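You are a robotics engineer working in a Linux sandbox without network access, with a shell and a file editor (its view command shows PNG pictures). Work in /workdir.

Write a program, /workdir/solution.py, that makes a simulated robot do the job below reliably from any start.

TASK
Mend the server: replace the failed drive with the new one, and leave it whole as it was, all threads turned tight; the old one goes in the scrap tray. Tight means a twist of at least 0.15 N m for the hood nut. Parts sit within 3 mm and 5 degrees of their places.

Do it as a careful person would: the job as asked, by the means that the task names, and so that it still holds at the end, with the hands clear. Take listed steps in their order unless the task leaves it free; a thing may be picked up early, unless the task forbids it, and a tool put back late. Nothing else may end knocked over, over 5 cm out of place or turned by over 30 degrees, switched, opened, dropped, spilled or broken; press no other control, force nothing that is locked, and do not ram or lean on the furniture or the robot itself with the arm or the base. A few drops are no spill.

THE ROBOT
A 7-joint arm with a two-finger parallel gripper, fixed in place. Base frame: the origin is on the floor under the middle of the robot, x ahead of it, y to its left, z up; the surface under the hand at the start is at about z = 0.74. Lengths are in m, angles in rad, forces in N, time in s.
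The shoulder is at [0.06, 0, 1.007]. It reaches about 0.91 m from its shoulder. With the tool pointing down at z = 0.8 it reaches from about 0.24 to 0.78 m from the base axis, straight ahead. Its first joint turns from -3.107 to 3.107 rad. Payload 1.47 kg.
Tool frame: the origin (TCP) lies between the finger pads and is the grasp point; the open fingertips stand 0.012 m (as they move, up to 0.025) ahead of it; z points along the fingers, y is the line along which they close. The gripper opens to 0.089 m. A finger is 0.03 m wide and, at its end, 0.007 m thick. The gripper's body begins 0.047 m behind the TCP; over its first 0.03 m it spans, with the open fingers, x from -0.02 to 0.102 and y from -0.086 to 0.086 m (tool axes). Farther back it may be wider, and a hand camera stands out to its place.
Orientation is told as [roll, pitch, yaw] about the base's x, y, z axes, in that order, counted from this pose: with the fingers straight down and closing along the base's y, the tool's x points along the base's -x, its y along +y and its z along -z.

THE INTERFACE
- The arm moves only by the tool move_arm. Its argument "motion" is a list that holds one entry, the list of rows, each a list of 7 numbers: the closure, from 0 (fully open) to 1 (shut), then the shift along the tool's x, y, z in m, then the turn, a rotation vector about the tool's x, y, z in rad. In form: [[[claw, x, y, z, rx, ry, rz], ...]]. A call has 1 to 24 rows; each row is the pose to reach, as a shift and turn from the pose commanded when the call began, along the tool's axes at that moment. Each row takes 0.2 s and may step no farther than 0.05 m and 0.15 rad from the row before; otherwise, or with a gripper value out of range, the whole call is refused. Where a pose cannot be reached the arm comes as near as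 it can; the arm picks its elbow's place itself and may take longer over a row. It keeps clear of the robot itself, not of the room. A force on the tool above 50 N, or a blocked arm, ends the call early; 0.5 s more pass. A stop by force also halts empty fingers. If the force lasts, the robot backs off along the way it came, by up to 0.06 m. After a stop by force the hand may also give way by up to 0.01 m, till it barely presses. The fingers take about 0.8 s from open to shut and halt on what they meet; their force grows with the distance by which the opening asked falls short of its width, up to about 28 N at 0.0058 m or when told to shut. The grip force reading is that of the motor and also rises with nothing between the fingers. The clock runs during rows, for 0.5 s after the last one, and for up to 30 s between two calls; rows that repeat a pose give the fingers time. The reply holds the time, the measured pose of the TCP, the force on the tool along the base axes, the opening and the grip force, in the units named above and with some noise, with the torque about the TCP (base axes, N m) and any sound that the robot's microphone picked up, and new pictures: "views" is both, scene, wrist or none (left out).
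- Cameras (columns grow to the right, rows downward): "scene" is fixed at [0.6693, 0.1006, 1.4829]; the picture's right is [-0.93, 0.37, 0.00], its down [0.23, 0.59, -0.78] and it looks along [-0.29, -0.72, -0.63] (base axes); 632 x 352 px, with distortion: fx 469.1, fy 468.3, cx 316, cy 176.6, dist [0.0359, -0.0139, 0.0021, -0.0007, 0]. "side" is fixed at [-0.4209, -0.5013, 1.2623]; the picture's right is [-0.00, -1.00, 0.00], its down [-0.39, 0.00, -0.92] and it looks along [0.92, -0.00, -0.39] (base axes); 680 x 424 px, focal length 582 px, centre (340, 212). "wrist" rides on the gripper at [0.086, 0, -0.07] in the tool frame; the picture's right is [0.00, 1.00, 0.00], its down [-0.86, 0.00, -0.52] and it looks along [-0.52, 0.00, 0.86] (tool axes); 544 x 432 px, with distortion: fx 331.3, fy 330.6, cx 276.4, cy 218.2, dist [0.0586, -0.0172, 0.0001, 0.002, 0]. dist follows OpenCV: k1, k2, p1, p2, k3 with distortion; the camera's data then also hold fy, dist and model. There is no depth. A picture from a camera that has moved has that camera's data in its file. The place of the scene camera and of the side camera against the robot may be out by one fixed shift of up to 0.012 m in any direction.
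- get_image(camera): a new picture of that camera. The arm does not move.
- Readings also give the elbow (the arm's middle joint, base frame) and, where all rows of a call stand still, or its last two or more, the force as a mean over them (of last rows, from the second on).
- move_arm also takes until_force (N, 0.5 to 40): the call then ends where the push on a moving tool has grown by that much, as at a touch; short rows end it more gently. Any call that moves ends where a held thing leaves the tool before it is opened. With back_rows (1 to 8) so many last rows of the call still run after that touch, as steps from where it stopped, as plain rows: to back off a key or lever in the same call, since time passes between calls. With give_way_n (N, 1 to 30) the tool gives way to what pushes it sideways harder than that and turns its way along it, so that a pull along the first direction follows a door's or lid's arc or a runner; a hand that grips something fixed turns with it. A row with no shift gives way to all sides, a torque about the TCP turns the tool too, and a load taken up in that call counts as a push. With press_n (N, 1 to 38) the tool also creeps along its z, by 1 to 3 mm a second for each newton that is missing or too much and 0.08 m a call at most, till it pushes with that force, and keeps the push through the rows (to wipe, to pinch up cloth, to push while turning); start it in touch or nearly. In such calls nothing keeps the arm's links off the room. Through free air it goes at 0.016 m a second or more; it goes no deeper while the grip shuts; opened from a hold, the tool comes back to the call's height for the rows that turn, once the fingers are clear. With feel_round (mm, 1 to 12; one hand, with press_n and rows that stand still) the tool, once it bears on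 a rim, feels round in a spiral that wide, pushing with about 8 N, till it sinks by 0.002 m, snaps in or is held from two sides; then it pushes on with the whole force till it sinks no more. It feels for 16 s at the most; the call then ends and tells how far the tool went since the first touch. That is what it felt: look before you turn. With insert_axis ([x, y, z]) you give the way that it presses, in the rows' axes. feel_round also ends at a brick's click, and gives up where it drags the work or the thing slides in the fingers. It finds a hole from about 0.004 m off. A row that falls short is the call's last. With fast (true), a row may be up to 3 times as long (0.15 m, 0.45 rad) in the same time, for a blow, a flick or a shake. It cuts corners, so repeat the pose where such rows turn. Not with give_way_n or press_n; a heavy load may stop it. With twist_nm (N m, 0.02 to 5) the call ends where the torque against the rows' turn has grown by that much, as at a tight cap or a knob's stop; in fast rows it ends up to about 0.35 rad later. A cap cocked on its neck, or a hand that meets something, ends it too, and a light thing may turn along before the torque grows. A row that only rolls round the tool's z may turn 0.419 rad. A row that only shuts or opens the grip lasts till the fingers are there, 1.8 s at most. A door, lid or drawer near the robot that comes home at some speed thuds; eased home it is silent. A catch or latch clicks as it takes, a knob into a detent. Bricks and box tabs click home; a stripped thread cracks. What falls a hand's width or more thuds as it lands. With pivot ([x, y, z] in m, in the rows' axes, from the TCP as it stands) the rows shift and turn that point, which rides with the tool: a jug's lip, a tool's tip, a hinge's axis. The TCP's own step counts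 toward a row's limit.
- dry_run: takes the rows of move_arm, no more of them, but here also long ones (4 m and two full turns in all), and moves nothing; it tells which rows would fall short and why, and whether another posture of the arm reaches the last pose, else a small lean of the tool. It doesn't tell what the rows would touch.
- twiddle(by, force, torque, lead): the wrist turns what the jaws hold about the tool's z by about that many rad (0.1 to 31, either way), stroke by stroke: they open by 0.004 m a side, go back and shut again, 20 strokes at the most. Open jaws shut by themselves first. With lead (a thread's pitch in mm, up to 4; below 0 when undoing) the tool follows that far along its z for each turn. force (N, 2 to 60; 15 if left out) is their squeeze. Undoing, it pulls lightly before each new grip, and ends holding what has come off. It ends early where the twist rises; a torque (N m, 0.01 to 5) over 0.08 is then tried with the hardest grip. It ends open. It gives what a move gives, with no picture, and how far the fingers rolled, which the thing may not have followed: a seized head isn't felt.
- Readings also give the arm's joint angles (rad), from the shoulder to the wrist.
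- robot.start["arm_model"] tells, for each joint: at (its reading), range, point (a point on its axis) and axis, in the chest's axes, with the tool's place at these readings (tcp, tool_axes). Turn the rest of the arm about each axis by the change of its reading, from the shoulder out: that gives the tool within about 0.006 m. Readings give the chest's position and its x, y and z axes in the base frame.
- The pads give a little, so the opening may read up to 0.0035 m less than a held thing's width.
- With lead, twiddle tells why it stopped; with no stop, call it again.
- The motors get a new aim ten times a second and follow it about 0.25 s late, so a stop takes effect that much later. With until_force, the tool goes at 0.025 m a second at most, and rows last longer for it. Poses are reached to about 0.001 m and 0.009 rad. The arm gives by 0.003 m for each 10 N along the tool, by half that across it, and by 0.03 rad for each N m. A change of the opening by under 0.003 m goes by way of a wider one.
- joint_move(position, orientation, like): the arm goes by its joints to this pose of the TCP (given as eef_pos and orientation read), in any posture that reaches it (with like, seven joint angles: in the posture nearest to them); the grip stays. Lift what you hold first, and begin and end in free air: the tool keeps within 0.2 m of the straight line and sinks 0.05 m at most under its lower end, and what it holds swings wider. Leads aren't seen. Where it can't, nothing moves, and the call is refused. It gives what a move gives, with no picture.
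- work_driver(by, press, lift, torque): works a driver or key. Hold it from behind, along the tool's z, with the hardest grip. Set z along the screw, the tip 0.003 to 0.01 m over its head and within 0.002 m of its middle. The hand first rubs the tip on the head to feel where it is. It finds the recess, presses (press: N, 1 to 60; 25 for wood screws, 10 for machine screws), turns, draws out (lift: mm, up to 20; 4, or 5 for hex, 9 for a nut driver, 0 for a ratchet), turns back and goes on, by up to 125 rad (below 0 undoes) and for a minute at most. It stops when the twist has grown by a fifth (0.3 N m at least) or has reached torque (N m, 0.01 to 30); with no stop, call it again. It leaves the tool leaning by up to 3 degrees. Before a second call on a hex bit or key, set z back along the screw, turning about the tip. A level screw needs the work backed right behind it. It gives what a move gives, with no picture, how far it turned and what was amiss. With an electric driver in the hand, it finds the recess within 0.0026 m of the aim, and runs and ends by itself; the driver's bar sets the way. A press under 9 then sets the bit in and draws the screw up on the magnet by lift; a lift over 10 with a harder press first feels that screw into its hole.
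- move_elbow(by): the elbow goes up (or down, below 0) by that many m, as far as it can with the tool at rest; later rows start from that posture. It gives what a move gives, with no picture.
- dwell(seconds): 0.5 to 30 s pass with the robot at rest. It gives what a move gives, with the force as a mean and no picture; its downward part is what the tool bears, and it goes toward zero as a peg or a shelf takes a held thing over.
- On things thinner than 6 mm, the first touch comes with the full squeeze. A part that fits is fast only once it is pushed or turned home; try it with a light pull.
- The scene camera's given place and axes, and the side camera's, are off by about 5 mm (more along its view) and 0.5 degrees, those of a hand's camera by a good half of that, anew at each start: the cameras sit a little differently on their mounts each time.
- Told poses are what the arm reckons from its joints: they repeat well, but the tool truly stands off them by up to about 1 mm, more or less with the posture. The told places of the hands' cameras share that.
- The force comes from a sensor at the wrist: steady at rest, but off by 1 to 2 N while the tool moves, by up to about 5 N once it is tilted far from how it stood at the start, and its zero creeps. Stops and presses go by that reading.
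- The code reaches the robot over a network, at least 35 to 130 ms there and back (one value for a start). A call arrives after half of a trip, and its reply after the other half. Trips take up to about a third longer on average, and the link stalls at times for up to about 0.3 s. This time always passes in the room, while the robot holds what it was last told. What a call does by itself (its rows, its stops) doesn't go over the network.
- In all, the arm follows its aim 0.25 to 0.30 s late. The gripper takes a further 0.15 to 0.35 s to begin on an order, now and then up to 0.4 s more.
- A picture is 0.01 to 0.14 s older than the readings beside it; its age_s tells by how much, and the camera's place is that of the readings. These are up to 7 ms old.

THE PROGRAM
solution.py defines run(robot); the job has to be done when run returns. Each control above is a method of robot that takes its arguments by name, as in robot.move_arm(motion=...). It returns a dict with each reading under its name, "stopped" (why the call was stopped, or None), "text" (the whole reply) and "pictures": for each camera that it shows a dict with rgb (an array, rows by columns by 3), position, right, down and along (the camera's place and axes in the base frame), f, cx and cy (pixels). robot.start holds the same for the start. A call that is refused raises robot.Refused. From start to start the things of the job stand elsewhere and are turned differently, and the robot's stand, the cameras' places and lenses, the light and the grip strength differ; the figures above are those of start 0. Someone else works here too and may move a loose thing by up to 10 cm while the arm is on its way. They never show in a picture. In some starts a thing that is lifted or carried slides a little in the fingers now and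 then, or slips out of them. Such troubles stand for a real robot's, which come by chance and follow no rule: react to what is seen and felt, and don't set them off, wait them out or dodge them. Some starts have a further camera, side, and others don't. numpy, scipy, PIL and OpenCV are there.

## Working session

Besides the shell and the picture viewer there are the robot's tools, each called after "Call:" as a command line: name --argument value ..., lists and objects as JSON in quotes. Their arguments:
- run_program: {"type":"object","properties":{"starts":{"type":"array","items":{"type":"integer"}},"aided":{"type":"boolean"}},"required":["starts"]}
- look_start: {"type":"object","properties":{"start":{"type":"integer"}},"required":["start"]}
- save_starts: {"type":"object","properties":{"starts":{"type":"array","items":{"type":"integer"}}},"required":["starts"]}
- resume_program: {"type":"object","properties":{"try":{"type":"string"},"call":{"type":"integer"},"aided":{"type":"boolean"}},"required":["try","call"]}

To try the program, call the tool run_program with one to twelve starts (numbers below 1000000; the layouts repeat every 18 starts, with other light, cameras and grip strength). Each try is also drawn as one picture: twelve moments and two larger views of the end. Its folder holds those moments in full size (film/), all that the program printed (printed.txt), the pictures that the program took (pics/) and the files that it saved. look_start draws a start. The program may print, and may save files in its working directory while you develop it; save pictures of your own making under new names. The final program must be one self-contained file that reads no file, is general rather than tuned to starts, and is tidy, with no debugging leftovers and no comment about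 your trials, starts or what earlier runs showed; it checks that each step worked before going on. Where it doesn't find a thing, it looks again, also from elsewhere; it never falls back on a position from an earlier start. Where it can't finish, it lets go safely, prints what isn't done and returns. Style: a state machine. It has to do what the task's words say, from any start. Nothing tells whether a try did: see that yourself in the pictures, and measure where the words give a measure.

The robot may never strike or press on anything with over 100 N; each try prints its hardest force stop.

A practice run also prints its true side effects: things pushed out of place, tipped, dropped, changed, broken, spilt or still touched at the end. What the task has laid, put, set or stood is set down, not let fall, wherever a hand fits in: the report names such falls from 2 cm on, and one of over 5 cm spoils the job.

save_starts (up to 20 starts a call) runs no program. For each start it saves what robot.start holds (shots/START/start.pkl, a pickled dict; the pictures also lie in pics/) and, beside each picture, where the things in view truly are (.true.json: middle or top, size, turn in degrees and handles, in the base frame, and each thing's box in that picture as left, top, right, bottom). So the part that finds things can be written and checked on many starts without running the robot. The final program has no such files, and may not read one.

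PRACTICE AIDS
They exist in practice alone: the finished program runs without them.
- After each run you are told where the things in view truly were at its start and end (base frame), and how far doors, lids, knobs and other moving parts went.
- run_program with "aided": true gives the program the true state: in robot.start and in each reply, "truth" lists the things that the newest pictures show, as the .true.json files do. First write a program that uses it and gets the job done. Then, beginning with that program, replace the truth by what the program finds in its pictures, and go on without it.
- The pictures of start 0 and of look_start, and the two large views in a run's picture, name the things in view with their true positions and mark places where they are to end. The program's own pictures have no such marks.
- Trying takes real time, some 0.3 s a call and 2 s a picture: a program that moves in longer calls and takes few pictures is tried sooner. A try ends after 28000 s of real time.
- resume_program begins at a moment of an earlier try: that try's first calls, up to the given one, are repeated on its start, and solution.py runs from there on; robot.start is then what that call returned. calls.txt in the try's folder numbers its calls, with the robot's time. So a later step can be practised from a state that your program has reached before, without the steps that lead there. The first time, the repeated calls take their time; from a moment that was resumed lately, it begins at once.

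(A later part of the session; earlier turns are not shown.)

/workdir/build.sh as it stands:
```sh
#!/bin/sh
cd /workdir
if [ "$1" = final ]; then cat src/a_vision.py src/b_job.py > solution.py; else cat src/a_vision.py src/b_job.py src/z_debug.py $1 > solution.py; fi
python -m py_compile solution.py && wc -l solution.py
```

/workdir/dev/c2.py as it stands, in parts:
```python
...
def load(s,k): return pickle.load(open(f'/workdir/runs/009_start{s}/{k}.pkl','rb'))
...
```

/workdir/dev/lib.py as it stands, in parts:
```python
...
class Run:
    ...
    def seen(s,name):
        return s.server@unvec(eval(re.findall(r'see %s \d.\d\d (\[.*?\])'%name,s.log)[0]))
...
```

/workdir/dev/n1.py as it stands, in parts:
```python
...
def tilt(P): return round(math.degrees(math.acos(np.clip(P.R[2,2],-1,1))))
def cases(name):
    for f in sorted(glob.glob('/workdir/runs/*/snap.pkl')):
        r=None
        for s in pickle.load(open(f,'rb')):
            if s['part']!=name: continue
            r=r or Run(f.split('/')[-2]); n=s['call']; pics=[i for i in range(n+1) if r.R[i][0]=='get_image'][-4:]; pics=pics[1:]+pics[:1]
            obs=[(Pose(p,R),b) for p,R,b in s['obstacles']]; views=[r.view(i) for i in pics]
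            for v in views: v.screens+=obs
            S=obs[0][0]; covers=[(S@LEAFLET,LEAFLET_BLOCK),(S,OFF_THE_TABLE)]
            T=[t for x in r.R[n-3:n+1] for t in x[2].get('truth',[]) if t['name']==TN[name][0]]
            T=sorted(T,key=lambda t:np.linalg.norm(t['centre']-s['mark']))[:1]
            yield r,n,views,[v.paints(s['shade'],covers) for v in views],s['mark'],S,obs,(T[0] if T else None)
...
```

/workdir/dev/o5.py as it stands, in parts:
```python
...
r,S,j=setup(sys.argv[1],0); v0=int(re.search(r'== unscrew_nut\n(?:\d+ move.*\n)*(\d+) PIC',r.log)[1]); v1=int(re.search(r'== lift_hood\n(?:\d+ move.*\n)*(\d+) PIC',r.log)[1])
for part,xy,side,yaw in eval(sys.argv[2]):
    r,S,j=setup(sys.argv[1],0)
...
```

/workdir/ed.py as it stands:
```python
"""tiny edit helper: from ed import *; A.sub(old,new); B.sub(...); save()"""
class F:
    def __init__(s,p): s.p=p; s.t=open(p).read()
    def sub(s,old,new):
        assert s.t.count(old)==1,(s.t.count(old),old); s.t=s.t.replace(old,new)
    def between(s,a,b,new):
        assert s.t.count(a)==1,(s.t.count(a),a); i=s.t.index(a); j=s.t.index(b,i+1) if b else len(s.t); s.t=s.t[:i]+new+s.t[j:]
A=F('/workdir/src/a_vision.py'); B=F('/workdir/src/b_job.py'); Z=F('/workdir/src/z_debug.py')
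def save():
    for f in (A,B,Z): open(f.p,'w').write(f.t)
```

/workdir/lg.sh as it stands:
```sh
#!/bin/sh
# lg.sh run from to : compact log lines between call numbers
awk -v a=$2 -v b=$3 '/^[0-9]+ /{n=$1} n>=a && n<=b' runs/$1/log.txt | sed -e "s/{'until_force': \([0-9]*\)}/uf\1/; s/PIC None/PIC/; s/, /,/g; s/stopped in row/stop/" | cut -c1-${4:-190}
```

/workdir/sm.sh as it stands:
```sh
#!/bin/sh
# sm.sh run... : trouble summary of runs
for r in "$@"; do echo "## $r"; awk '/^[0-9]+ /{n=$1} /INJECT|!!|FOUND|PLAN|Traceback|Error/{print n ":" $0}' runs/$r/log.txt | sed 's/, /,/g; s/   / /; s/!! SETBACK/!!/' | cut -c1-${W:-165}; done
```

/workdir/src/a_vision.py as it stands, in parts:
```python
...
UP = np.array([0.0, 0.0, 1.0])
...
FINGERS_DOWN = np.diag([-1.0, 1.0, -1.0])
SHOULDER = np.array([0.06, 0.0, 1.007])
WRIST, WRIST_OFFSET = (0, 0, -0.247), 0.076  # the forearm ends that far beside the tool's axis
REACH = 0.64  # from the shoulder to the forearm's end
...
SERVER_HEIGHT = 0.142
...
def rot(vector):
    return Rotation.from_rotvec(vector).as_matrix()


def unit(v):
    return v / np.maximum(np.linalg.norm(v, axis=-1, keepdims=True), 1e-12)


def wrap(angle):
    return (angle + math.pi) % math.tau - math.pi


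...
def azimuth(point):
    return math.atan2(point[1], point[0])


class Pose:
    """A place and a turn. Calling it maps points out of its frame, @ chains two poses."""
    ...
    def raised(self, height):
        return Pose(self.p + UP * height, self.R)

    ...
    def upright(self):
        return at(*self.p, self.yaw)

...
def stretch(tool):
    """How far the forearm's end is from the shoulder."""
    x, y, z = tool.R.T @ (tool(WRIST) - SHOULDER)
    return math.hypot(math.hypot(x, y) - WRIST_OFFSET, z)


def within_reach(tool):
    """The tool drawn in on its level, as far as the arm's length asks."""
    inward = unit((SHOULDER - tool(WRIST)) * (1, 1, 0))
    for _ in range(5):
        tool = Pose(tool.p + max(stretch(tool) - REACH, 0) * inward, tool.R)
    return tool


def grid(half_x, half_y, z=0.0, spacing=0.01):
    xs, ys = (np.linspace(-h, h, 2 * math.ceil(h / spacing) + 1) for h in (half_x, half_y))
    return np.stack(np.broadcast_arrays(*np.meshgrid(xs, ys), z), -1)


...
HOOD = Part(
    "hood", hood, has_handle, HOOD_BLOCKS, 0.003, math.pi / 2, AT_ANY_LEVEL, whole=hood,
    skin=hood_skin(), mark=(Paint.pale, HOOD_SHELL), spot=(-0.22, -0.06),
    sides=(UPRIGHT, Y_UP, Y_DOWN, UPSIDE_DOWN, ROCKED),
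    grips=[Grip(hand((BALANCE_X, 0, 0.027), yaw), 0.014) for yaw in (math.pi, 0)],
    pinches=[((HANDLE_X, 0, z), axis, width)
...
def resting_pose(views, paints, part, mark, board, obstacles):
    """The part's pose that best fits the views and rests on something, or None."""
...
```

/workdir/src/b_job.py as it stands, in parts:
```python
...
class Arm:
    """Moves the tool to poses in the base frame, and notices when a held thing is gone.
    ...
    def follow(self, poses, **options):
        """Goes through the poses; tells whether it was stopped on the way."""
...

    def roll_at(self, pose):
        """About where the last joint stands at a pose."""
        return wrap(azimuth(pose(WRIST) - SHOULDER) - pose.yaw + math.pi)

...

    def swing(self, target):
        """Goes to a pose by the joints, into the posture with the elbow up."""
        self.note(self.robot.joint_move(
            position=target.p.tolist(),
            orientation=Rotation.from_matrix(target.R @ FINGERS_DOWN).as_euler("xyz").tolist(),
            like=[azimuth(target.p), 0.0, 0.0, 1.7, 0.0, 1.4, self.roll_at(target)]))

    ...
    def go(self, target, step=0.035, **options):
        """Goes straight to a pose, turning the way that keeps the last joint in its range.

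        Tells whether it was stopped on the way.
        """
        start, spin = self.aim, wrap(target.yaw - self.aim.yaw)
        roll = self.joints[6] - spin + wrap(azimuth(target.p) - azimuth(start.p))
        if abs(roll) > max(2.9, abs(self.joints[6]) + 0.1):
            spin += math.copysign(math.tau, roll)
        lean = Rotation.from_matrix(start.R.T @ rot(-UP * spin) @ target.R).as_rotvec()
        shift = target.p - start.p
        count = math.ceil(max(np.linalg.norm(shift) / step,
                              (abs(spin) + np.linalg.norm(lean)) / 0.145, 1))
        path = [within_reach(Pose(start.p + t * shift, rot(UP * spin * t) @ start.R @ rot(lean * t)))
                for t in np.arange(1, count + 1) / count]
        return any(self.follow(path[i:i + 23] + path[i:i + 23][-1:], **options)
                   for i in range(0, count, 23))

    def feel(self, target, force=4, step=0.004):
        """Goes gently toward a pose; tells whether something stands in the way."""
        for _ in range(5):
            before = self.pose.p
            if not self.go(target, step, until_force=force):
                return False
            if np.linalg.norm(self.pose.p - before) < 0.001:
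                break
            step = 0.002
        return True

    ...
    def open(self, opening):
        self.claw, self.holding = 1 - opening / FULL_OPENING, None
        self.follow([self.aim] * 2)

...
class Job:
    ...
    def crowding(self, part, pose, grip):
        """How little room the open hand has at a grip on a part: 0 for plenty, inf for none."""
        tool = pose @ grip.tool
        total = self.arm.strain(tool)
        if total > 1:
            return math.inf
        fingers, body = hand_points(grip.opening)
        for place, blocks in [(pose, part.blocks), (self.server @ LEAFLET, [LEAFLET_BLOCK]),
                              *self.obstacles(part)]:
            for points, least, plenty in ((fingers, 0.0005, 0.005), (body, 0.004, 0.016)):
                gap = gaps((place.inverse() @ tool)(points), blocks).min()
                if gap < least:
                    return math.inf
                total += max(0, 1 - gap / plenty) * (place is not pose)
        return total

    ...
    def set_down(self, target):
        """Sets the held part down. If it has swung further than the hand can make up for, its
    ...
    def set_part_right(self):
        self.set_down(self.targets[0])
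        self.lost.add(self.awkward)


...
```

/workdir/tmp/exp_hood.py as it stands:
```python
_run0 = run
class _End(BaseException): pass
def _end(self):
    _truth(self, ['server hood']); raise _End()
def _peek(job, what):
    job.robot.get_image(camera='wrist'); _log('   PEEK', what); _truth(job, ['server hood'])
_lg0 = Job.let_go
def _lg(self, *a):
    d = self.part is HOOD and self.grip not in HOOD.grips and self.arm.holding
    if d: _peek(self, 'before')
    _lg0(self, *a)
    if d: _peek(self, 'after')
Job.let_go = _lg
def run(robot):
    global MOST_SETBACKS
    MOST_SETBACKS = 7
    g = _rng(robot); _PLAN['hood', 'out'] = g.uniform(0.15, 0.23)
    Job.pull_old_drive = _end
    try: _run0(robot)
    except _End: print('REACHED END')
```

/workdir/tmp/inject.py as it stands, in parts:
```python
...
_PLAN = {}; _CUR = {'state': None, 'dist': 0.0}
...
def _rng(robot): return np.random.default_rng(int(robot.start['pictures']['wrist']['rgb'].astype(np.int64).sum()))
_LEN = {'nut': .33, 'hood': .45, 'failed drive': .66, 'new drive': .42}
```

View /workdir/tmp/a.png

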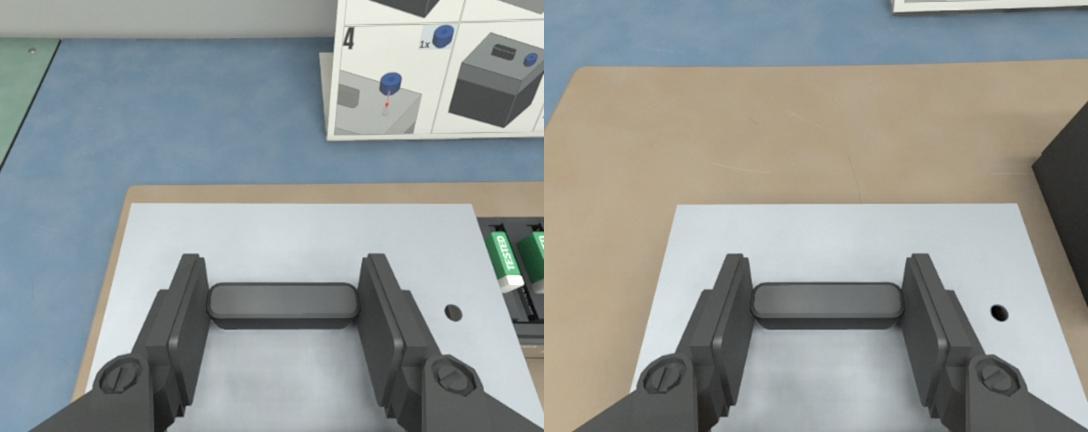

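```bash
cd /workdir && cat > dev/n3.py <<'E'
exec(open('/workdir/dev/n1.py').read().split("\nif __name__")[0])
o=[]; k=int(sys.argv[1])
for i,(r,n,views,paints,mark,S,obs,T) in enumerate(cases('hood')):
    if not T or i%2!=k: continue
    if T.get('tilt',0)>120 and i%3: continue
    P=resting_pose(views,paints,HOOD,mark,S.raised(-SERVER_HEIGHT),obs)
    e=np.linalg.norm(P((0,0,-0.011))-T['centre'])*1000 if P else 999; t=tilt(P) if P else -1
    y=math.radians(T['yaw']); flip=P is not None and P.R[:2,0]@(math.cos(y),math.sin(y))<0 and T.get('tilt',0)<120
    o.append('%.0f/%d'%(e,t) if e<4 and abs(t-T.get('tilt',0))<6 and not flip else 'BAD(%s:%d e%.0f t%d/%s%s)'%(r.name,n,e,t,T.get('tilt',0),' flip'*int(flip)))
print(*o)
E
(timeout 560 python dev/n3.py 0 > tmp/o0 2>&1 &  timeout 560 python dev/n3.py 1 > tmp/o1 2>&1; wait); cat tmp/o0 tmp/o1
```

```text
(no output)
```

```bash
cd /workdir && cat > dev/n3.py <<'E'
import os; os.environ['OMP_NUM_THREADS']=os.environ['OPENBLAS_NUM_THREADS']='1'
exec(open('/workdir/dev/n1.py').read().split("\nif __name__")[0].replace("'/workdir/runs/*/snap.pkl'","sys.argv[2]"))
cv2.setNumThreads(1); seen=set()
for i,(r,n,views,paints,mark,S,obs,T) in enumerate(cases('hood')):
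    if not T or not eval(sys.argv[1],{'t':T.get('tilt',0)}) or r.name in seen: continue
    seen.add(r.name); t0=time.time()
    P=resting_pose(views,paints,HOOD,mark,S.raised(-SERVER_HEIGHT),obs)
    e=np.linalg.norm(P((0,0,-0.011))-T['centre'])*1000 if P else 999; t=tilt(P) if P else -1
    y=math.radians(T['yaw']); flip=P is not None and P.R[:2,0]@(math.cos(y),math.sin(y))<0 and T.get('tilt',0)<120
    print('%.0f/%d(%.0fs)'%(e,t,time.time()-t0) if e<4 and abs(t-T.get('tilt',0))<6 and not flip else 'BAD(%s:%d e%.0f t%d/%s%s)'%(r.name,n,e,t,T.get('tilt',0),' flip'*int(flip)),end=' ',flush=True)
E
(timeout 500 python dev/n3.py "t==90" "/workdir/runs/0[34][019]*/snap.pkl" > tmp/o0 2>&1 &  timeout 500 python dev/n3.py "t!=90" "/workdir/runs/03[5-7]*/snap.pkl" > tmp/o1 2>&1; wait); cat tmp/o0; echo; cat tmp/o1
```

```text
0/90(14s) 1/90(14s) 1/90(13s) 1/90(13s) 1/90(13s) 1/90(14s) 1/90(14s) 1/90(12s) 1/90(13s) 1/90(13s) 1/90(14s) 1/90(11s) 1/90(12s) 1/90(10s) 1/90(11s) 
1/6(13s) 1/0(13s) 2/180(13s) 1/0(13s) 1/0(12s) 0/0(13s) BAD(036_start71:238 e999 t-1/180) 0/0(12s) 2/180(12s) 2/180(12s) 2/3(11s) 1/180(11s) 1/0(12s) 1/41(12s) 
```

```bash
cd /workdir && ./build.sh "tmp/inject.py tmp/exp_hood.py"
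```

```text
1823 solution.py
```

Call:
run_program --starts '[77,78,81,84,85,86,87,88]' --aided true

```text
start 77: the program ran to its end; ended at 494 s after 150 calls; force stops 0; side effects: none; picture: runs/042_start77/film.png
truly, at the start (base frame, m): server hood middle [0.441, -0.512, 0.879], turned -135.0 degrees; drive middle [0.349, -0.66, 0.81], turned -135.0 degrees; hood nut middle [0.399, -0.554, 0.899], turned -135.0 degrees; scrap tray top [0.187, -0.668, 0.752], turned -45.0 degrees; server middle [0.441, -0.512, 0.825], turned -135.0 degrees; brown work board middle [0.427, -0.498, 0.761], turned -135.0 degrees
truly, at the end (base frame, m): server hood middle [0.555, -0.314, 0.779], turned 165.0 degrees; drive middle [0.484, -0.469, 0.822], turned -135.0 degrees; drive middle [0.463, -0.49, 0.822], turned -135.0 degrees; drive middle [0.349, -0.66, 0.81], turned -135.0 degrees; drive middle [0.422, -0.531, 0.822], turned -135.0 degrees; hood nut middle [0.264, -0.547, 0.757], turned 165.0 degrees; failed drive middle [0.443, -0.51, 0.822], turned -135.0 degrees; scrap tray top [0.187, -0.668, 0.752], turned -45.0 degrees; server middle [0.441, -0.512, 0.825], turned -135.0 degrees
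Trying to put the hood aside: the part isn't in the fingers
Trying to lift the hood off: the hood lies awkwardly
Trying to lift the hood off: the hood lies awkwardly
REACHED END

start 78: the program ran to its end; ended at 527 s after 169 calls; force stops 0; side effects: none; picture: runs/042_start78/film.png
truly, at the start (base frame, m): server hood middle [0.477, -0.477, 0.879], turned -135.0 degrees; drive middle [0.385, -0.625, 0.81], turned -135.0 degrees; hood nut middle [0.434, -0.519, 0.899], turned -135.0 degrees; scrap tray top [0.222, -0.632, 0.752], turned -45.0 degrees; scrap tray middle [0.222, -0.632, 0.762], turned -45.0 degrees
truly, at the end (base frame, m): server hood middle [0.59, -0.279, 0.779], turned -165.0 degrees; drive middle [0.519, -0.434, 0.822], turned -135.0 degrees; drive middle [0.499, -0.455, 0.822], turned -135.0 degrees; drive middle [0.385, -0.625, 0.81], turned -135.0 degrees; drive middle [0.458, -0.496, 0.822], turned -135.0 degrees; hood nut middle [0.3, -0.512, 0.757], turned 165.0 degrees; failed drive middle [0.478, -0.475, 0.822], turned -135.0 degrees; scrap tray top [0.222, -0.632, 0.752], turned -45.0 degrees; server middle [0.477, -0.477, 0.825], turned -135.0 degrees
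Trying to put the hood aside: the part isn't in the fingers
Trying to lift the hood off: the hood lies awkwardly
Trying to lift the hood off: the hood lies awkwardly
Trying to lift a part that lies awkwardly: something is in the way round the hood
Trying to lift the hood off: the hood lies awkwardly
REACHED END

start 81: the program ran to its end; ended at 535 s after 171 calls; force stops 0; side effects: none; picture: runs/042_start81/film.png
truly, at the start (base frame, m): server hood middle [0.477, -0.477, 0.879], turned -135.0 degrees; drive middle [0.385, -0.625, 0.81], turned -135.0 degrees; hood nut middle [0.434, -0.519, 0.899], turned -135.0 degrees; scrap tray top [0.222, -0.632, 0.752], turned -45.0 degrees; scrap tray middle [0.222, -0.632, 0.762], turned -45.0 degrees
truly, at the end (base frame, m): server hood middle [0.59, -0.279, 0.779], turned -165.0 degrees; drive middle [0.519, -0.434, 0.822], turned -135.0 degrees; drive middle [0.498, -0.455, 0.822], turned -135.0 degrees; drive middle [0.385, -0.625, 0.81], turned -135.0 degrees; drive middle [0.457, -0.496, 0.822], turned -135.0 degrees; hood nut middle [0.3, -0.512, 0.757], turned 164.0 degrees; failed drive middle [0.478, -0.475, 0.822], turned -135.0 degrees; scrap tray top [0.222, -0.632, 0.752], turned -45.0 degrees; server middle [0.476, -0.477, 0.825], turned -135.0 degrees
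Trying to put the hood aside: the part isn't in the fingers
Trying to lift the hood off: the hood lies awkwardly
Trying to lift the hood off: the hood lies awkwardly
Trying to lift a part that lies awkwardly: something is in the way round the hood
Trying to lift the hood off: the hood lies awkwardly
REACHED END

start 84: the program ran to its end; ended at 484 s after 148 calls; force stops 0; side effects: none; picture: runs/042_start84/film.png
truly, at the start (base frame, m): server hood middle [0.406, -0.477, 0.879], turned -135.0 degrees; drive middle [0.314, -0.625, 0.81], turned -135.0 degrees; hood nut middle [0.363, -0.519, 0.899], turned -135.0 degrees; scrap tray top [0.151, -0.632, 0.752], turned -45.0 degrees; scrap tray middle [0.151, -0.632, 0.762], turned -45.0 degrees; server middle [0.406, -0.477, 0.825], turned -135.0 degrees; brown work board middle [0.392, -0.463, 0.761], turned -135.0 degrees
truly, at the end (base frame, m): server hood middle [0.53, -0.277, 0.779], turned -74.0 degrees; drive middle [0.448, -0.434, 0.822], turned -135.0 degrees; drive middle [0.428, -0.455, 0.822], turned -135.0 degrees; drive middle [0.314, -0.625, 0.81], turned -135.0 degrees; drive middle [0.387, -0.496, 0.822], turned -135.0 degrees; hood nut middle [0.229, -0.512, 0.757], turned 150.0 degrees; failed drive middle [0.407, -0.475, 0.822], turned -135.0 degrees; scrap tray top [0.151, -0.632, 0.752], turned -45.0 degrees; server middle [0.406, -0.477, 0.825], turned -135.0 degrees
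Trying to put the hood aside: the part isn't in the fingers
Trying to lift the hood off: the hood lies awkwardly
Trying to lift the hood off: the hood lies awkwardly
REACHED END

start 85: the program ran to its end; ended at 595 s after 208 calls; force stops 0; side effects: none; picture: runs/042_start85/film.png
truly, at the start (base frame, m): server hood middle [0.477, -0.406, 0.879], turned -135.0 degrees; drive middle [0.385, -0.554, 0.81], turned -135.0 degrees; hood nut middle [0.434, -0.448, 0.899], turned -135.0 degrees; scrap tray top [0.222, -0.561, 0.752], turned -45.0 degrees; scrap tray middle [0.222, -0.561, 0.762], turned -45.0 degrees
truly, at the end (base frame, m): server hood middle [0.564, -0.143, 0.8], turned 12.0 degrees; drive middle [0.519, -0.363, 0.822], turned -135.0 degrees; drive middle [0.499, -0.384, 0.822], turned -135.0 degrees; drive middle [0.385, -0.554, 0.81], turned -135.0 degrees; drive middle [0.458, -0.425, 0.822], turned -135.0 degrees; hood nut middle [0.299, -0.443, 0.757], turned 156.0 degrees; failed drive middle [0.478, -0.405, 0.822], turned -135.0 degrees; scrap tray top [0.222, -0.561, 0.752], turned -45.0 degrees
Trying to put the hood aside: the part isn't in the fingers
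Trying to lift the hood off: the hood lies awkwardly
Trying to lift the hood off: the hood lies awkwardly
Trying to lift a part that lies awkwardly: something is in the way round the hood
Trying to lift the hood off: the hood lies awkwardly
Trying to set that part down better: the arm doesn't reach
Trying to set that part down better: the arm doesn't reach
Trying to set that part down better: the arm doesn't reach
Trying to set that part down better: the arm doesn't reach
Trying to set that part down better: the arm doesn't reach
Trying to set that part down better: the arm doesn't reach
Trying to set that part down better: the arm doesn't reach
Not done: lift the hood off; put the hood aside; pull the failed drive; lay it in the scrap tray; fetch the new drive; put it in the empty bay; press the drives home; fetch the hood; put the hood back on; fetch the nut; set it on the stud; screw it down; turn it tight

start 86: the program ran to its end; ended at 607 s after 211 calls; force stops 0; side effects: none; picture: runs/042_start86/film.png
truly, at the start (base frame, m): server hood middle [0.406, -0.406, 0.879], turned -135.0 degrees; drive middle [0.314, -0.554, 0.81], turned -135.0 degrees; hood nut middle [0.363, -0.448, 0.899], turned -135.0 degrees; scrap tray top [0.151, -0.561, 0.752], turned -45.0 degrees; server middle [0.406, -0.406, 0.825], turned -135.0 degrees; brown work board middle [0.392, -0.392, 0.761], turned -135.0 degrees
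truly, at the end (base frame, m): server hood middle [0.563, -0.163, 0.8], turned 165.0 degrees; drive middle [0.448, -0.363, 0.822], turned -135.0 degrees; drive middle [0.428, -0.384, 0.822], turned -135.0 degrees; drive middle [0.314, -0.554, 0.81], turned -135.0 degrees; drive middle [0.387, -0.425, 0.822], turned -135.0 degrees; hood nut middle [0.23, -0.441, 0.757], turned 165.0 degrees; failed drive middle [0.407, -0.404, 0.822], turned -135.0 degrees; scrap tray top [0.151, -0.561, 0.752], turned -45.0 degrees
Trying to put the hood aside: the part isn't in the fingers
Trying to lift the hood off: the hood lies awkwardly
Trying to set that part down better: the part isn't in the fingers
Trying to lift the hood off: the hood lies awkwardly
Trying to lift the hood off: the hood lies awkwardly
Trying to set that part down better: the arm doesn't reach
Trying to set that part down better: the arm doesn't reach
Trying to set that part down better: the arm doesn't reach
Trying to set that part down better: the arm doesn't reach
Trying to set that part down better: the arm doesn't reach
Trying to set that part down better: the arm doesn't reach
Not done: lift the hood off; put the hood aside; pull the failed drive; lay it in the scrap tray; fetch the new drive; put it in the empty bay; press the drives home; fetch the hood; put the hood back on; fetch the nut; set it on the stud; screw it down; turn it tight

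start 87: the program ran to its end; ended at 483 s after 151 calls; force stops 0; side effects: none; picture: runs/042_start87/film.png
truly, at the start (base frame, m): server hood middle [0.477, -0.406, 0.879], turned -135.0 degrees; drive middle [0.385, -0.554, 0.81], turned -135.0 degrees; hood nut middle [0.434, -0.448, 0.899], turned -135.0 degrees; scrap tray top [0.222, -0.561, 0.752], turned -45.0 degrees; server middle [0.477, -0.406, 0.825], turned -135.0 degrees; brown work board middle [0.462, -0.392, 0.761], turned -135.0 degrees
truly, at the end (base frame, m): server hood middle [0.59, -0.208, 0.779], turned 165.0 degrees; drive middle [0.519, -0.364, 0.822], turned -135.0 degrees; drive middle [0.498, -0.384, 0.822], turned -135.0 degrees; drive middle [0.385, -0.554, 0.81], turned -135.0 degrees; drive middle [0.457, -0.425, 0.822], turned -135.0 degrees; hood nut middle [0.299, -0.441, 0.757], turned 166.0 degrees; failed drive middle [0.478, -0.405, 0.822], turned -135.0 degrees; scrap tray top [0.222, -0.561, 0.752], turned -45.0 degrees; server middle [0.477, -0.406, 0.825], turned -135.0 degrees
Trying to put the hood aside: the part isn't in the fingers
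Trying to lift the hood off: the hood lies awkwardly
Trying to lift the hood off: the hood lies awkwardly
REACHED END

start 88: the program ran to its end; ended at 486 s after 152 calls; force stops 0; side effects: none; picture: runs/042_start88/film.png
truly, at the start (base frame, m): server hood middle [0.406, -0.335, 0.879], turned -135.0 degrees; drive middle [0.314, -0.484, 0.81], turned -135.0 degrees; hood nut middle [0.363, -0.378, 0.899], turned -135.0 degrees; scrap tray top [0.151, -0.491, 0.752], turned -45.0 degrees; server middle [0.406, -0.335, 0.825], turned -135.0 degrees; brown work board middle [0.392, -0.321, 0.761], turned -135.0 degrees; leaflet middle [0.617, -0.563, 0.873], turned -145.0 degrees; scrap tray middle [0.151, -0.491, 0.762], turned -45.0 degrees
truly, at the end (base frame, m): server hood middle [0.519, -0.137, 0.779], turned -135.0 degrees; drive middle [0.448, -0.293, 0.822], turned -135.0 degrees; drive middle [0.428, -0.313, 0.822], turned -135.0 degrees; drive middle [0.314, -0.484, 0.81], turned -135.0 degrees; drive middle [0.387, -0.354, 0.822], turned -135.0 degrees; hood nut middle [0.229, -0.371, 0.757], turned 164.0 degrees; failed drive middle [0.407, -0.334, 0.822], turned -135.0 degrees; scrap tray top [0.151, -0.491, 0.752], turned -45.0 degrees; server middle [0.406, -0.335, 0.825], turned -135.0 degrees; brown work board middle [0.392, -0.321, 0.761], turned -135.0 degrees
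Trying to put the hood aside: the part isn't in the fingers
Trying to lift the hood off: the hood lies awkwardly
Trying to lift the hood off: the hood lies awkwardly
REACHED END
```

```bash
cd /workdir && W=150 ./sm.sh 042_start85 042_start86 042_start78 | grep -v "awkwardly$" | uniq -f1 | head -40; ./lg.sh 042_start85 146 156 210; ./lg.sh 042_start77 20 36 150
```

```text
## 042_start85
60: INJECT ('hood','out') 0.21 [-125.9,0.4,89.6,0.1,-0.2,-0.2]
62:!! park_hood the part isn't in the fingers
73: FOUND hood 0.90 tilt 180 yaw -178 [-274,-2,-110] ('err',[-1,0,1],'true tilt',180)
77: PLAN 180 ('w',0.002,'pick','yaw -88 tilt -45','place','yaw -119 tilt 44',[-286.0,-70.0,-90.0],90,'mid') 45s
111: FOUND hood 0.79 tilt 90 yaw 150 [-283,-66,-89] ('err',[-1,0,1],'true tilt',90)
115: PLAN 180 ('w',0.056,'pick','yaw -119 tilt -44','place','yaw 149 tilt 44',[-220.0,-60.0,-100.0],0,'goal') 1s
120:!! lift_awkward_part something is in the way round the hood
131: FOUND hood 0.93 tilt 90 yaw 146 [-251,-127,-90] ('err',[-1,0,0],'true tilt',90)
136: PLAN 180 ('w',0.056,'pick','yaw -123 tilt -54','place','yaw 149 tilt 34',[-220.0,-60.0,-100.0],0,'goal') 1s
153:!! set_part_right the arm doesn't reach
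## 042_start86
62: INJECT ('hood','out') 0.171 [-94.1,0.1,90.4,0.1,-0.1,-0.1]
64:!! park_hood the part isn't in the fingers
75: FOUND hood 0.81 tilt 180 yaw -173 [-268,14,-110] ('err',[0,0,1],'true tilt',180)
79: PLAN 180 ('w',0.002,'pick','yaw -83 tilt -44','place','yaw -149 tilt 44',[-290.0,-66.0,-90.0],90,'mid') 51s
91:!! set_part_right the part isn't in the fingers
101: FOUND hood 0.95 tilt 157 yaw 174 [-262,-26,-109] ('err',[0,0,1],'true tilt',156)
106: PLAN 180 ('w',0.002,'pick','yaw -95 tilt 14','place','yaw 29 tilt -52',[-290.0,-66.0,-90.0],90,'mid') 50s
142: FOUND hood 0.96 tilt 90 yaw -59 [-283,-61,-90] ('err',[0,1,0],'true tilt',90)
146: PLAN 180 ('w',0.056,'pick','yaw -149 tilt -44','place','yaw 150 tilt 44',[-220.0,-60.0,-100.0],0,'goal') 3s
163:!! set_part_right the arm doesn't reach
## 042_start78
60: INJECT ('hood','out') 0.212 [-125.1,0.0,91.9,-0.1,-0.0,-0.1]
62:!! park_hood the part isn't in the fingers
73: FOUND hood 0.91 tilt 180 yaw 159 [-226,41,-110] ('err',[0,0,1],'true tilt',180)
77: PLAN 180 ('w',0.002,'pick','yaw -110 tilt -45','place','yaw 0 tilt 45',[-269.0,-60.0,-90.0],90,'mid') 52s
112: FOUND hood 0.95 tilt 90 yaw -89 [-278,-60,-90] ('err',[-1,-1,0],'true tilt',90)
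116: PLAN 180 ('w',0.056,'pick','yaw -179 tilt 29','place','yaw -119 tilt -60',[-220.0,-60.0,-100.0],0,'goal') 1s
121:!! lift_awkward_part something is in the way round the hood
131: FOUND hood 0.98 tilt 90 yaw -94 [-239,-19,-90] ('err',[-1,-1,0],'true tilt',90)
135: PLAN 180 ('w',0.056,'pick','yaw -4 tilt -30','place','yaw 60 tilt 60',[-220.0,-60.0,-100.0],0,'goal') 0s
169: FOUND hood 1.00 tilt 0 yaw -30 [-220,-60,-110] ('err',[0,0,1],'true tilt',0)
146 move 22  467.6 [0.5439,-0.1016,1.0243] [0.003,0.96,1.785] F [-0.3,0.3,-2.7] w 0.056 J [-1.5,-0.7,1.4,1.5] 
== set_part_right
147 move 0 {'by': 0.3} 468.9 [0.5443,-0.1013,1.0245] [0.002,0.96,1.784] F [0.0,0.1,-2.7] w 0.056 J [-1.4,-0.2,1.5,1.9] 
148 move 24  474.3 [0.563,-0.1528,1.0246] [0.003,0.138,-2.009] F [1.3,0.1,-2.5] w 0.056 J [-0.1,0.2,-0.2,-1.6] 
149 move 22  480.8 [0.5797,-0.1997,1.0249] [0.0,-0.612,0.265] F [2.1,-0.7,-2.5] w 0.056 J [-1.7,1.5,2.0,-3.1] 
150 PIC
   held hood 0.42 [-219.9,-59.9,105.6,0.2,-0.1,59.8] slip [-0.2,-0.1,0.1,0.1,-0.1,-0.1]
151 move 0 {'by': 0.3} 483.6 [0.5796,-0.1993,1.025] [0.0,-0.614,0.265] F [2.1,-0.6,-2.3] w 0.056 J [-1.7,1.5,2.0,-3.1] 
152 move 2  484.6 [0.5798,-0.1991,1.0244] [0.007,-0.606,0.262] F [2.2,-0.5,-2.4] w 0.056 J [-1.7,1.5,2.0,-3.1] 
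153 move 6 uf10 489.3 [0.5797,-0.1992,0.9252] [0.007,-0.606,0.262] F [1.6,-0.8,-2.2] w 0.056 J [-1.8,1.6,1.8,-3.1] out of reach,approached as far as the arm can: row 4 (row 4: joint 7 at its end (1 is at the sh
!! SETBACK set_part_right the arm doesn't reach
== set_part_right
154 move 6  491.1 [0.5792,-0.1991,1.0247] [0.007,-0.606,0.262] F [2.1,-0.8,-2.4] w 0.056 J [-1.7,1.5,2.0,-3.1] 
155 move 0 {'by': 0.3} 492.0 [0.5793,-0.199,1.0247] [0.007,-0.606,0.262] F [1.9,-0.6,-2.2] w 0.056 J [-1.7,1.5,2.0,-3.1] 
156 move 2  493.0 [0.5794,-0.1996,1.0245] [-0.007,-0.607,0.269] F [1.8,-0.5,-2.2] w 0.056 J [-1.7,1.5,2.0,-3.1] 
20 move 8  34.6 [0.399,-0.5543,0.9867] [-0.002,0.003,2.353] F [0.1,0.2,-0.1] w 0.0395 J [-0.8,0.7,-0.4,-0.3] 
21 PIC
   see nut 0.89 [59.9,0.5,18.0,0.0,0.0,-0.0] other 0.25
22 move 2  36.1 [0.3988,-0.5544,0.9771] [-0.002,0.003,2.353] F [0.0,0.2,0.2] w 0.0395 J [-0.8,0.7,-0.4,-0.3] 
23 move 12 uf4 39.2 [0.3991,-0.5547,0.9244] [-0.002,0.003,2.353] F [0.3,0.3,0.2] w 0.0395 J [-0.8,0.7,-0.3,-0.4] 
24 move 2 uf4 40.3 [0.399,-0.5548,0.9198] [-0.002,0.003,2.353] F [0.1,0.1,0.2] w 0.0395 J [-0.8,0.7,-0.3,-0.4] 
25 move 2 uf4 41.3 [0.3989,-0.5546,0.9167] [-0.002,0.003,2.353] F [0.1,0.2,-0.1] w 0.0395 J [-0.8,0.7,-0.3,-0.4] 
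26 PIC
   see nut 0.92 [60.2,-0.0,18.0,0.0,0.0,0.4] other 0.14
27 twid 0 {'by': -31,'lead': -1,'force': 20} 108.9 [0.3989,-0.5549,0.9193] [-0.002,-0.007,-1.319] F [0.02,0.35,-0.18] w 0.038 J [-1.1,0.7,0.2,-2.8] fi
28 move 2  109.9 [0.399,-0.5549,0.9191] [-0.002,0.002,-1.319] F [0.3,0.3,-0.1] w 0.038 J [-1.1,0.7,0.2,-2.8] 
29 twid 0 {'by': -31,'lead': -1,'force': 20} 184.5 [0.3987,-0.5541,0.922] [-0.002,0.005,-1.323] F [0.25,-0.18,-0.3] w 0.038 J [-1.1,0.7,0.2,-2.8] fing
30 move 2  185.6 [0.3989,-0.5552,0.9221] [-0.002,0.007,-1.323] F [0.4,-0.2,-0.1] w 0.038 J [-1.1,0.7,0.2,-2.8] 
31 twid 0 {'by': -31,'lead': -1,'force': 20} 230.3 [0.3986,-0.5536,0.9284] [-0.006,-0.006,-1.327] F [0.3,0.0,-0.4] w 0.0252 J [-1.1,0.7,0.2,-2.8] fing
   take nut [59.6,-0.4,29.9,-0.3,0.3,149.3] w 0.025 off [0.0,0.0,0.0,0.0,0.0,0.0]
32 move 2  231.3 [0.3986,-0.5536,0.9283] [-0.006,-0.006,-1.327] F [0.23,-0.08,-0.37] w 0.0252 J [-1.1,0.7,0.2,-2.8] 
33 move 5  233.0 [0.3984,-0.5538,0.9391] [-0.006,-0.006,-1.327] F [0.1,0.3,-0.3] w 0.0252 J [-1.1,0.7,0.2,-2.8] 
34 move 3  234.2 [0.3987,-0.5535,0.9566] [-0.006,-0.006,-1.327] F [0.3,0.2,-0.4] w 0.0252 J [-1.1,0.7,0.2,-2.8] 
== park_nut
35 move 24  239.8 [0.2804,-0.5475,0.9564] [0.002,0.0,1.728] F [0.2,0.2,0.0] w 0.0252 J [-0.9,0.4,-0.4,0.1] 
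36 move 4  241.2 [0.2644,-0.547,0.9565] [-0.005,-0.002,1.307] F [0.4,0.0,0.1] w 0.0252 J [-0.8,0.4,-0.5,0.5] 
```

```bash
cd /workdir && cat > tmp/t2.py <<'E'
exec(open('/workdir/dev/lib.py').read())
rows=[]
for f in glob.glob('runs/0[34][0-9]_*/rec.pkl'):
    for name,kw,r in pickle.load(open(f,'rb')):
        if r.get('joint angles') is None or r.get('eef_pos') is None: continue
        P=Pose(r['eef_pos'],Rotation.from_euler('xyz',r['orientation']).as_matrix()@FINGERS_DOWN); J=r['joint angles']
        w=P(WRIST)-SHOULDER; n=unit(np.cross(UP,w)); e=np.array(r['elbow'])-SHOULDER
        # exact-ish: forearm direction seen along the tool axis
        d=np.linalg.norm(w); u=w/d; up=unit(UP-u*u[2]); a=0.296; 
        fore=P.R.T@(P(WRIST)-np.array(r['elbow']))
        rows.append((wrap(J[6]-Arm.roll_at(None,P)), math.degrees(math.acos(-P.R[2,2]*.9999)), P.R[:,2]@n, e@n, P.R[:,2]@unit(w*(1,1,0)), J[6], wrap(J[6]-(math.atan2(fore[1],-fore[0])+math.pi)),J[5]))
R=np.array(rows); print(len(R))
for lo,hi in ((0,10),(10,28),(28,40),(40,50),(50,70)):
    m=(R[:,1]>=lo)&(R[:,1]<hi); k=m&(abs(R[:,3])<0.08)
    print(lo,hi,m.sum(),'all',np.round(np.percentile(R[m,0],[1,10,50,90,99]),2),'elbow up',np.round(np.percentile(R[k,0],[0,10,50,90,100]),2),'fore',np.round(np.percentile(R[m,6],[0,50,100]),2))
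m=(R[:,1]>28); X=np.c_[R[m,2],R[m,3],R[m,2]*R[m,4],np.ones(m.sum())]; c=np.linalg.lstsq(X,R[m,0],rcond=None)[0]; print(c.round(2),np.std(R[m,0]),np.std(R[m,0]-X@c)); print(R[:,5].min(),R[:,5].max())
E
python tmp/t2.py
```

```text
10857
0 10 4385 all [-0.26 -0.15 -0.04  0.06  0.26] elbow up [-0.29 -0.14 -0.04  0.06  0.26] fore [-0.12 -0.01  0.15]
10 28 3617 all [-0.41 -0.25 -0.03  0.13  0.35] elbow up [-0.55 -0.24 -0.02  0.12  0.47] fore [-0.23 -0.01  0.15]
28 40 1117 all [-1.08 -0.24  0.09  0.53  1.14] elbow up [-1.41 -0.22  0.09  0.37  1.28] fore [-0.61  0.08  0.4 ]
40 50 1125 all [-1.6  -1.09  0.02  1.12  2.06] elbow up [-2.38 -1.1  -0.05  1.12  2.22] fore [-0.66  0.03  2.42]
50 70 613 all [-2.2  -1.16 -0.2   1.44  2.03] elbow up [-2.31 -1.04 -0.17  1.57  2.15] fore [-3.1  -0.12  3.11]
[-0.76 -5.49 -1.93  0.01] 0.7463502252919966 0.3968260919872216
-3.067 3.07
```

```bash
cd /workdir && cat > tmp/t2.py <<'E'
exec(open('/workdir/dev/lib.py').read())
D=[]
for f in glob.glob('runs/0[34][0-9]_*/rec.pkl'):
    for name,kw,r in pickle.load(open(f,'rb')):
        if r.get('joint angles') is None or r.get('eef_pos') is None: continue
        P=Pose(r['eef_pos'],Rotation.from_euler('xyz',r['orientation']).as_matrix()@FINGERS_DOWN)
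        if -P.R[2,2]>0.9 and len(D)%1==0 and np.random.rand()>0.1: continue
        D.append((P,r['joint angles'],(np.array(r['elbow'])-SHOULDER)@unit(np.cross(UP,P(WRIST)-SHOULDER))))
def model(P,a,b):
    arm=P(WRIST)-SHOULDER; dip=a*math.acos(min(stretch(P)/0.65,1))+b
    x,y,z=P.R.T@rot(dip*unit(np.cross(UP,arm)))@unit(arm)
    return math.atan2(-y,x), math.acos(z)
t=np.array([math.degrees(math.acos(-P.R[2,2]*.9999)) for P,J,e in D]); e=np.array([d[2] for d in D])
for a,b in ((0.9,0.2),(0.9,0.1),(0.9,0.3),(0.9,0),(0.9,-0.2)):
    M=np.array([model(P,a,b) for P,J,_ in D]); res=wrap(np.array([J[6] for _,J,_ in D])-M[:,0]); r6=np.array([J[5] for _,J,_ in D])-M[:,1]
    print(a,b,[np.round(np.percentile(res[(t>=lo)&(t<hi)],[1,10,50,90,99]),2).tolist() for lo,hi in ((0,28),(28,40),(40,70))],'J6',np.round(np.percentile(r6,[1,10,50,90,99]),2))
M=np.array([model(P,.9,.2) for P,J,_ in D]); res=wrap(np.array([J[6] for _,J,_ in D])-M[:,0])
for lo,hi in ((0,.2),(.2,.4),(.4,.6),(.6,.9),(.9,3)):
    m=(M[:,1]>=lo)&(M[:,1]<hi); print(lo,hi,m.sum(),np.round(np.percentile(abs(res[m]),[50,90,100]),2) if m.any() else '')
E
python tmp/t2.py
```

```text
0.9 0.2 [[-0.39, -0.15, -0.02, 0.15, 0.32], [-0.47, -0.17, 0.01, 0.24, 1.35], [-1.55, -0.36, 0.06, 0.34, 1.77]] J6 [-0.7  -0.12  0.02  0.14  0.61]
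0.9 0.1 [[-0.34, -0.14, -0.01, 0.13, 0.28], [-0.39, -0.1, 0.02, 0.18, 1.26], [-1.36, -0.22, 0.03, 0.21, 1.67]] J6 [-0.68 -0.15 -0.07  0.07  0.53]
0.9 0.3 [[-0.43, -0.18, -0.02, 0.19, 0.38], [-0.61, -0.25, -0.01, 0.33, 1.67], [-1.66, -0.53, 0.11, 0.47, 1.9]] J6 [-0.71 -0.1   0.11  0.22  0.69]
0.9 0 [[-0.3, -0.14, -0.02, 0.13, 0.27], [-0.38, -0.1, 0.03, 0.19, 1.19], [-0.98, -0.14, 0.0, 0.22, 1.54]] J6 [-0.65 -0.22 -0.16  0.02  0.45]
0.9 -0.2 [[-0.3, -0.17, -0.02, 0.15, 0.31], [-0.74, -0.2, 0.1, 0.3, 1.06], [-0.87, -0.34, -0.04, 0.5, 1.36]] J6 [-0.72 -0.4  -0.33 -0.06  0.32]
0 0.2 17 [0.72 1.33 1.4 ]
0.2 0.4 138 [0.37 1.29 1.95]
0.4 0.6 321 [0.26 0.64 2.68]
0.6 0.9 1357 [0.16 0.5  2.8 ]
0.9 3 2700 [0.09 0.21 1.79]
```

```bash
cd /workdir && cat > tmp/e1.py <<'E'
from ed import *
A.between("def within_reach(tool):","def grid(",'''def last_joint(tool):
    """About where the arm's last joint stands at a pose of the tool, with the elbow up."""
    arm = tool(WRIST) - SHOULDER
    dip = math.acos(min(stretch(tool) / (REACH + 0.01), 1))
    return -azimuth(tool.R.T @ rot(dip * unit(np.cross(UP, arm))) @ arm)


def strain(tool):
    """How near a pose of the tool is to the arm's limits: 0 for well within, 1 for at them."""
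    return max(0, (stretch(tool) - 0.59) / 0.045,
               (0.35 - np.linalg.norm(tool(WRIST) - SHOULDER)) / 0.1,
               (abs(last_joint(tool)) - 2.3) / 0.5,
               (math.acos(-tool.R[2, 2] * 0.999) - 1) / 0.2)


def within_reach(tool):
    """The tool drawn in on its level, as far as the arm's length asks."""
    inward = unit((SHOULDER - tool(WRIST)) * (1, 1, 0))
    for _ in range(5):
        tool = Pose(tool.p + max(stretch(tool) - REACH, 0) * inward, tool.R)
    return tool


def route(start, target, spin, step):
    """Poses of the tool along a straight line, on which it turns by spin about the upright."""
    lean = Rotation.from_matrix(start.R.T @ rot(-UP * spin) @ target.R).as_rotvec()
    shift = target.p - start.p
    count = math.ceil(max(np.linalg.norm(shift) / step,
                          (abs(spin) + np.linalg.norm(lean)) / 0.145, 1))
    return [within_reach(Pose(start.p + t * shift, rot(UP * spin * t) @ start.R @ rot(lean * t)))
            for t in np.arange(1, count + 1) / count]


''')
B.between("    def roll_at(self, pose):","    def swing(","")
B.sub("self.roll_at(target)]))","last_joint(target)]))")
B.between("        start, spin = self.aim, wrap(target.yaw - self.aim.yaw)","    def feel(self",'''        def last_joint_after(path):
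            angles = np.unwrap([last_joint(pose) for pose in [self.aim, *path]])
            return abs(self.joints[6] + angles[-1] - angles[0])

        spin = wrap(target.yaw - self.aim.yaw)
        path = route(self.aim, target, spin, step)
        if last_joint_after(path) > max(2.9, abs(self.joints[6]) + 0.1):
            path = min((route(self.aim, target, spin + k * math.tau, step) for k in (0, 1, -1)),
                       key=last_joint_after)
        return any(self.follow(path[i:i + 23] + path[i:i + 23][-1:], **options)
                   for i in range(0, len(path), 23))

''')
B.t=B.t.replace("self.arm.strain(","strain(")
save()
E
PYTHONPATH=. python tmp/e1.py; grep -n "roll_at\|strain" src/*.py dev/o4.py; python - <<'E'
exec(open('/workdir/dev/lib.py').read())
res=[]
for f in glob.glob('runs/042_*/rec.pkl'):
    for name,kw,r in pickle.load(open(f,'rb')):
        if r.get('joint angles') is None or r.get('eef_pos') is None: continue
        P=Pose(r['eef_pos'],Rotation.from_euler('xyz',r['orientation']).as_matrix()@FINGERS_DOWN); res.append(wrap(r['joint angles'][6]-last_joint(P)))
print(np.percentile(res,[1,10,50,90,99]).round(2))
E
```

```text
src/a_vision.py:153:def strain(tool):
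src/b_job.py:289:        total = strain(tool)
src/b_job.py:363:            strain(stance), (0.38 - np.linalg.norm(stance(WRIST)[:2])) / 0.1))
[-0.8  -0.16 -0.    0.2   1.65]
```

```bash
cd /workdir && cat > tmp/e1.py <<'E'
from ed import *
B.sub('''        self.set_down(self.targets[0])
''','''        if not self.targets:
            return "lift_awkward_part"
        self.set_down(self.targets.pop())
''')
save()
E
PYTHONPATH=. python tmp/e1.py; cat tmp/exp_inj.py; cat > tmp/exp_mix.py <<'E'
_run0 = run
def run(robot):
    g = _rng(robot)
    if g.random() < 0.5: _PLAN['hood', g.choice(['out', 'back'])] = g.uniform(0.15, 0.33)
    keys = [('nut', 'out'), ('nut', 'back'), ('failed drive', 'out'), ('new drive', 'out')]
    for k in g.permutation(4)[:2 - len(_PLAN)]: _PLAN[keys[k]] = g.uniform(0.03, _LEN[keys[k][0]])
    _run0(robot)
E
./build.sh "tmp/inject.py tmp/exp_mix.py"
```

```text
_run0 = run
def run(robot):
    g = _rng(robot); keys = [('nut', 'out'), ('hood', 'out'), ('failed drive', 'out'), ('new drive', 'out'), ('hood', 'back'), ('nut', 'back')]
    for k in g.permutation(6)[:2]: _PLAN[keys[k]] = g.uniform(0.04, _LEN[keys[k][0]])
    print({'%s %s' % k: round(v, 2) for k, v in _PLAN.items()})
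    _run0(robot)
1825 solution.py
```

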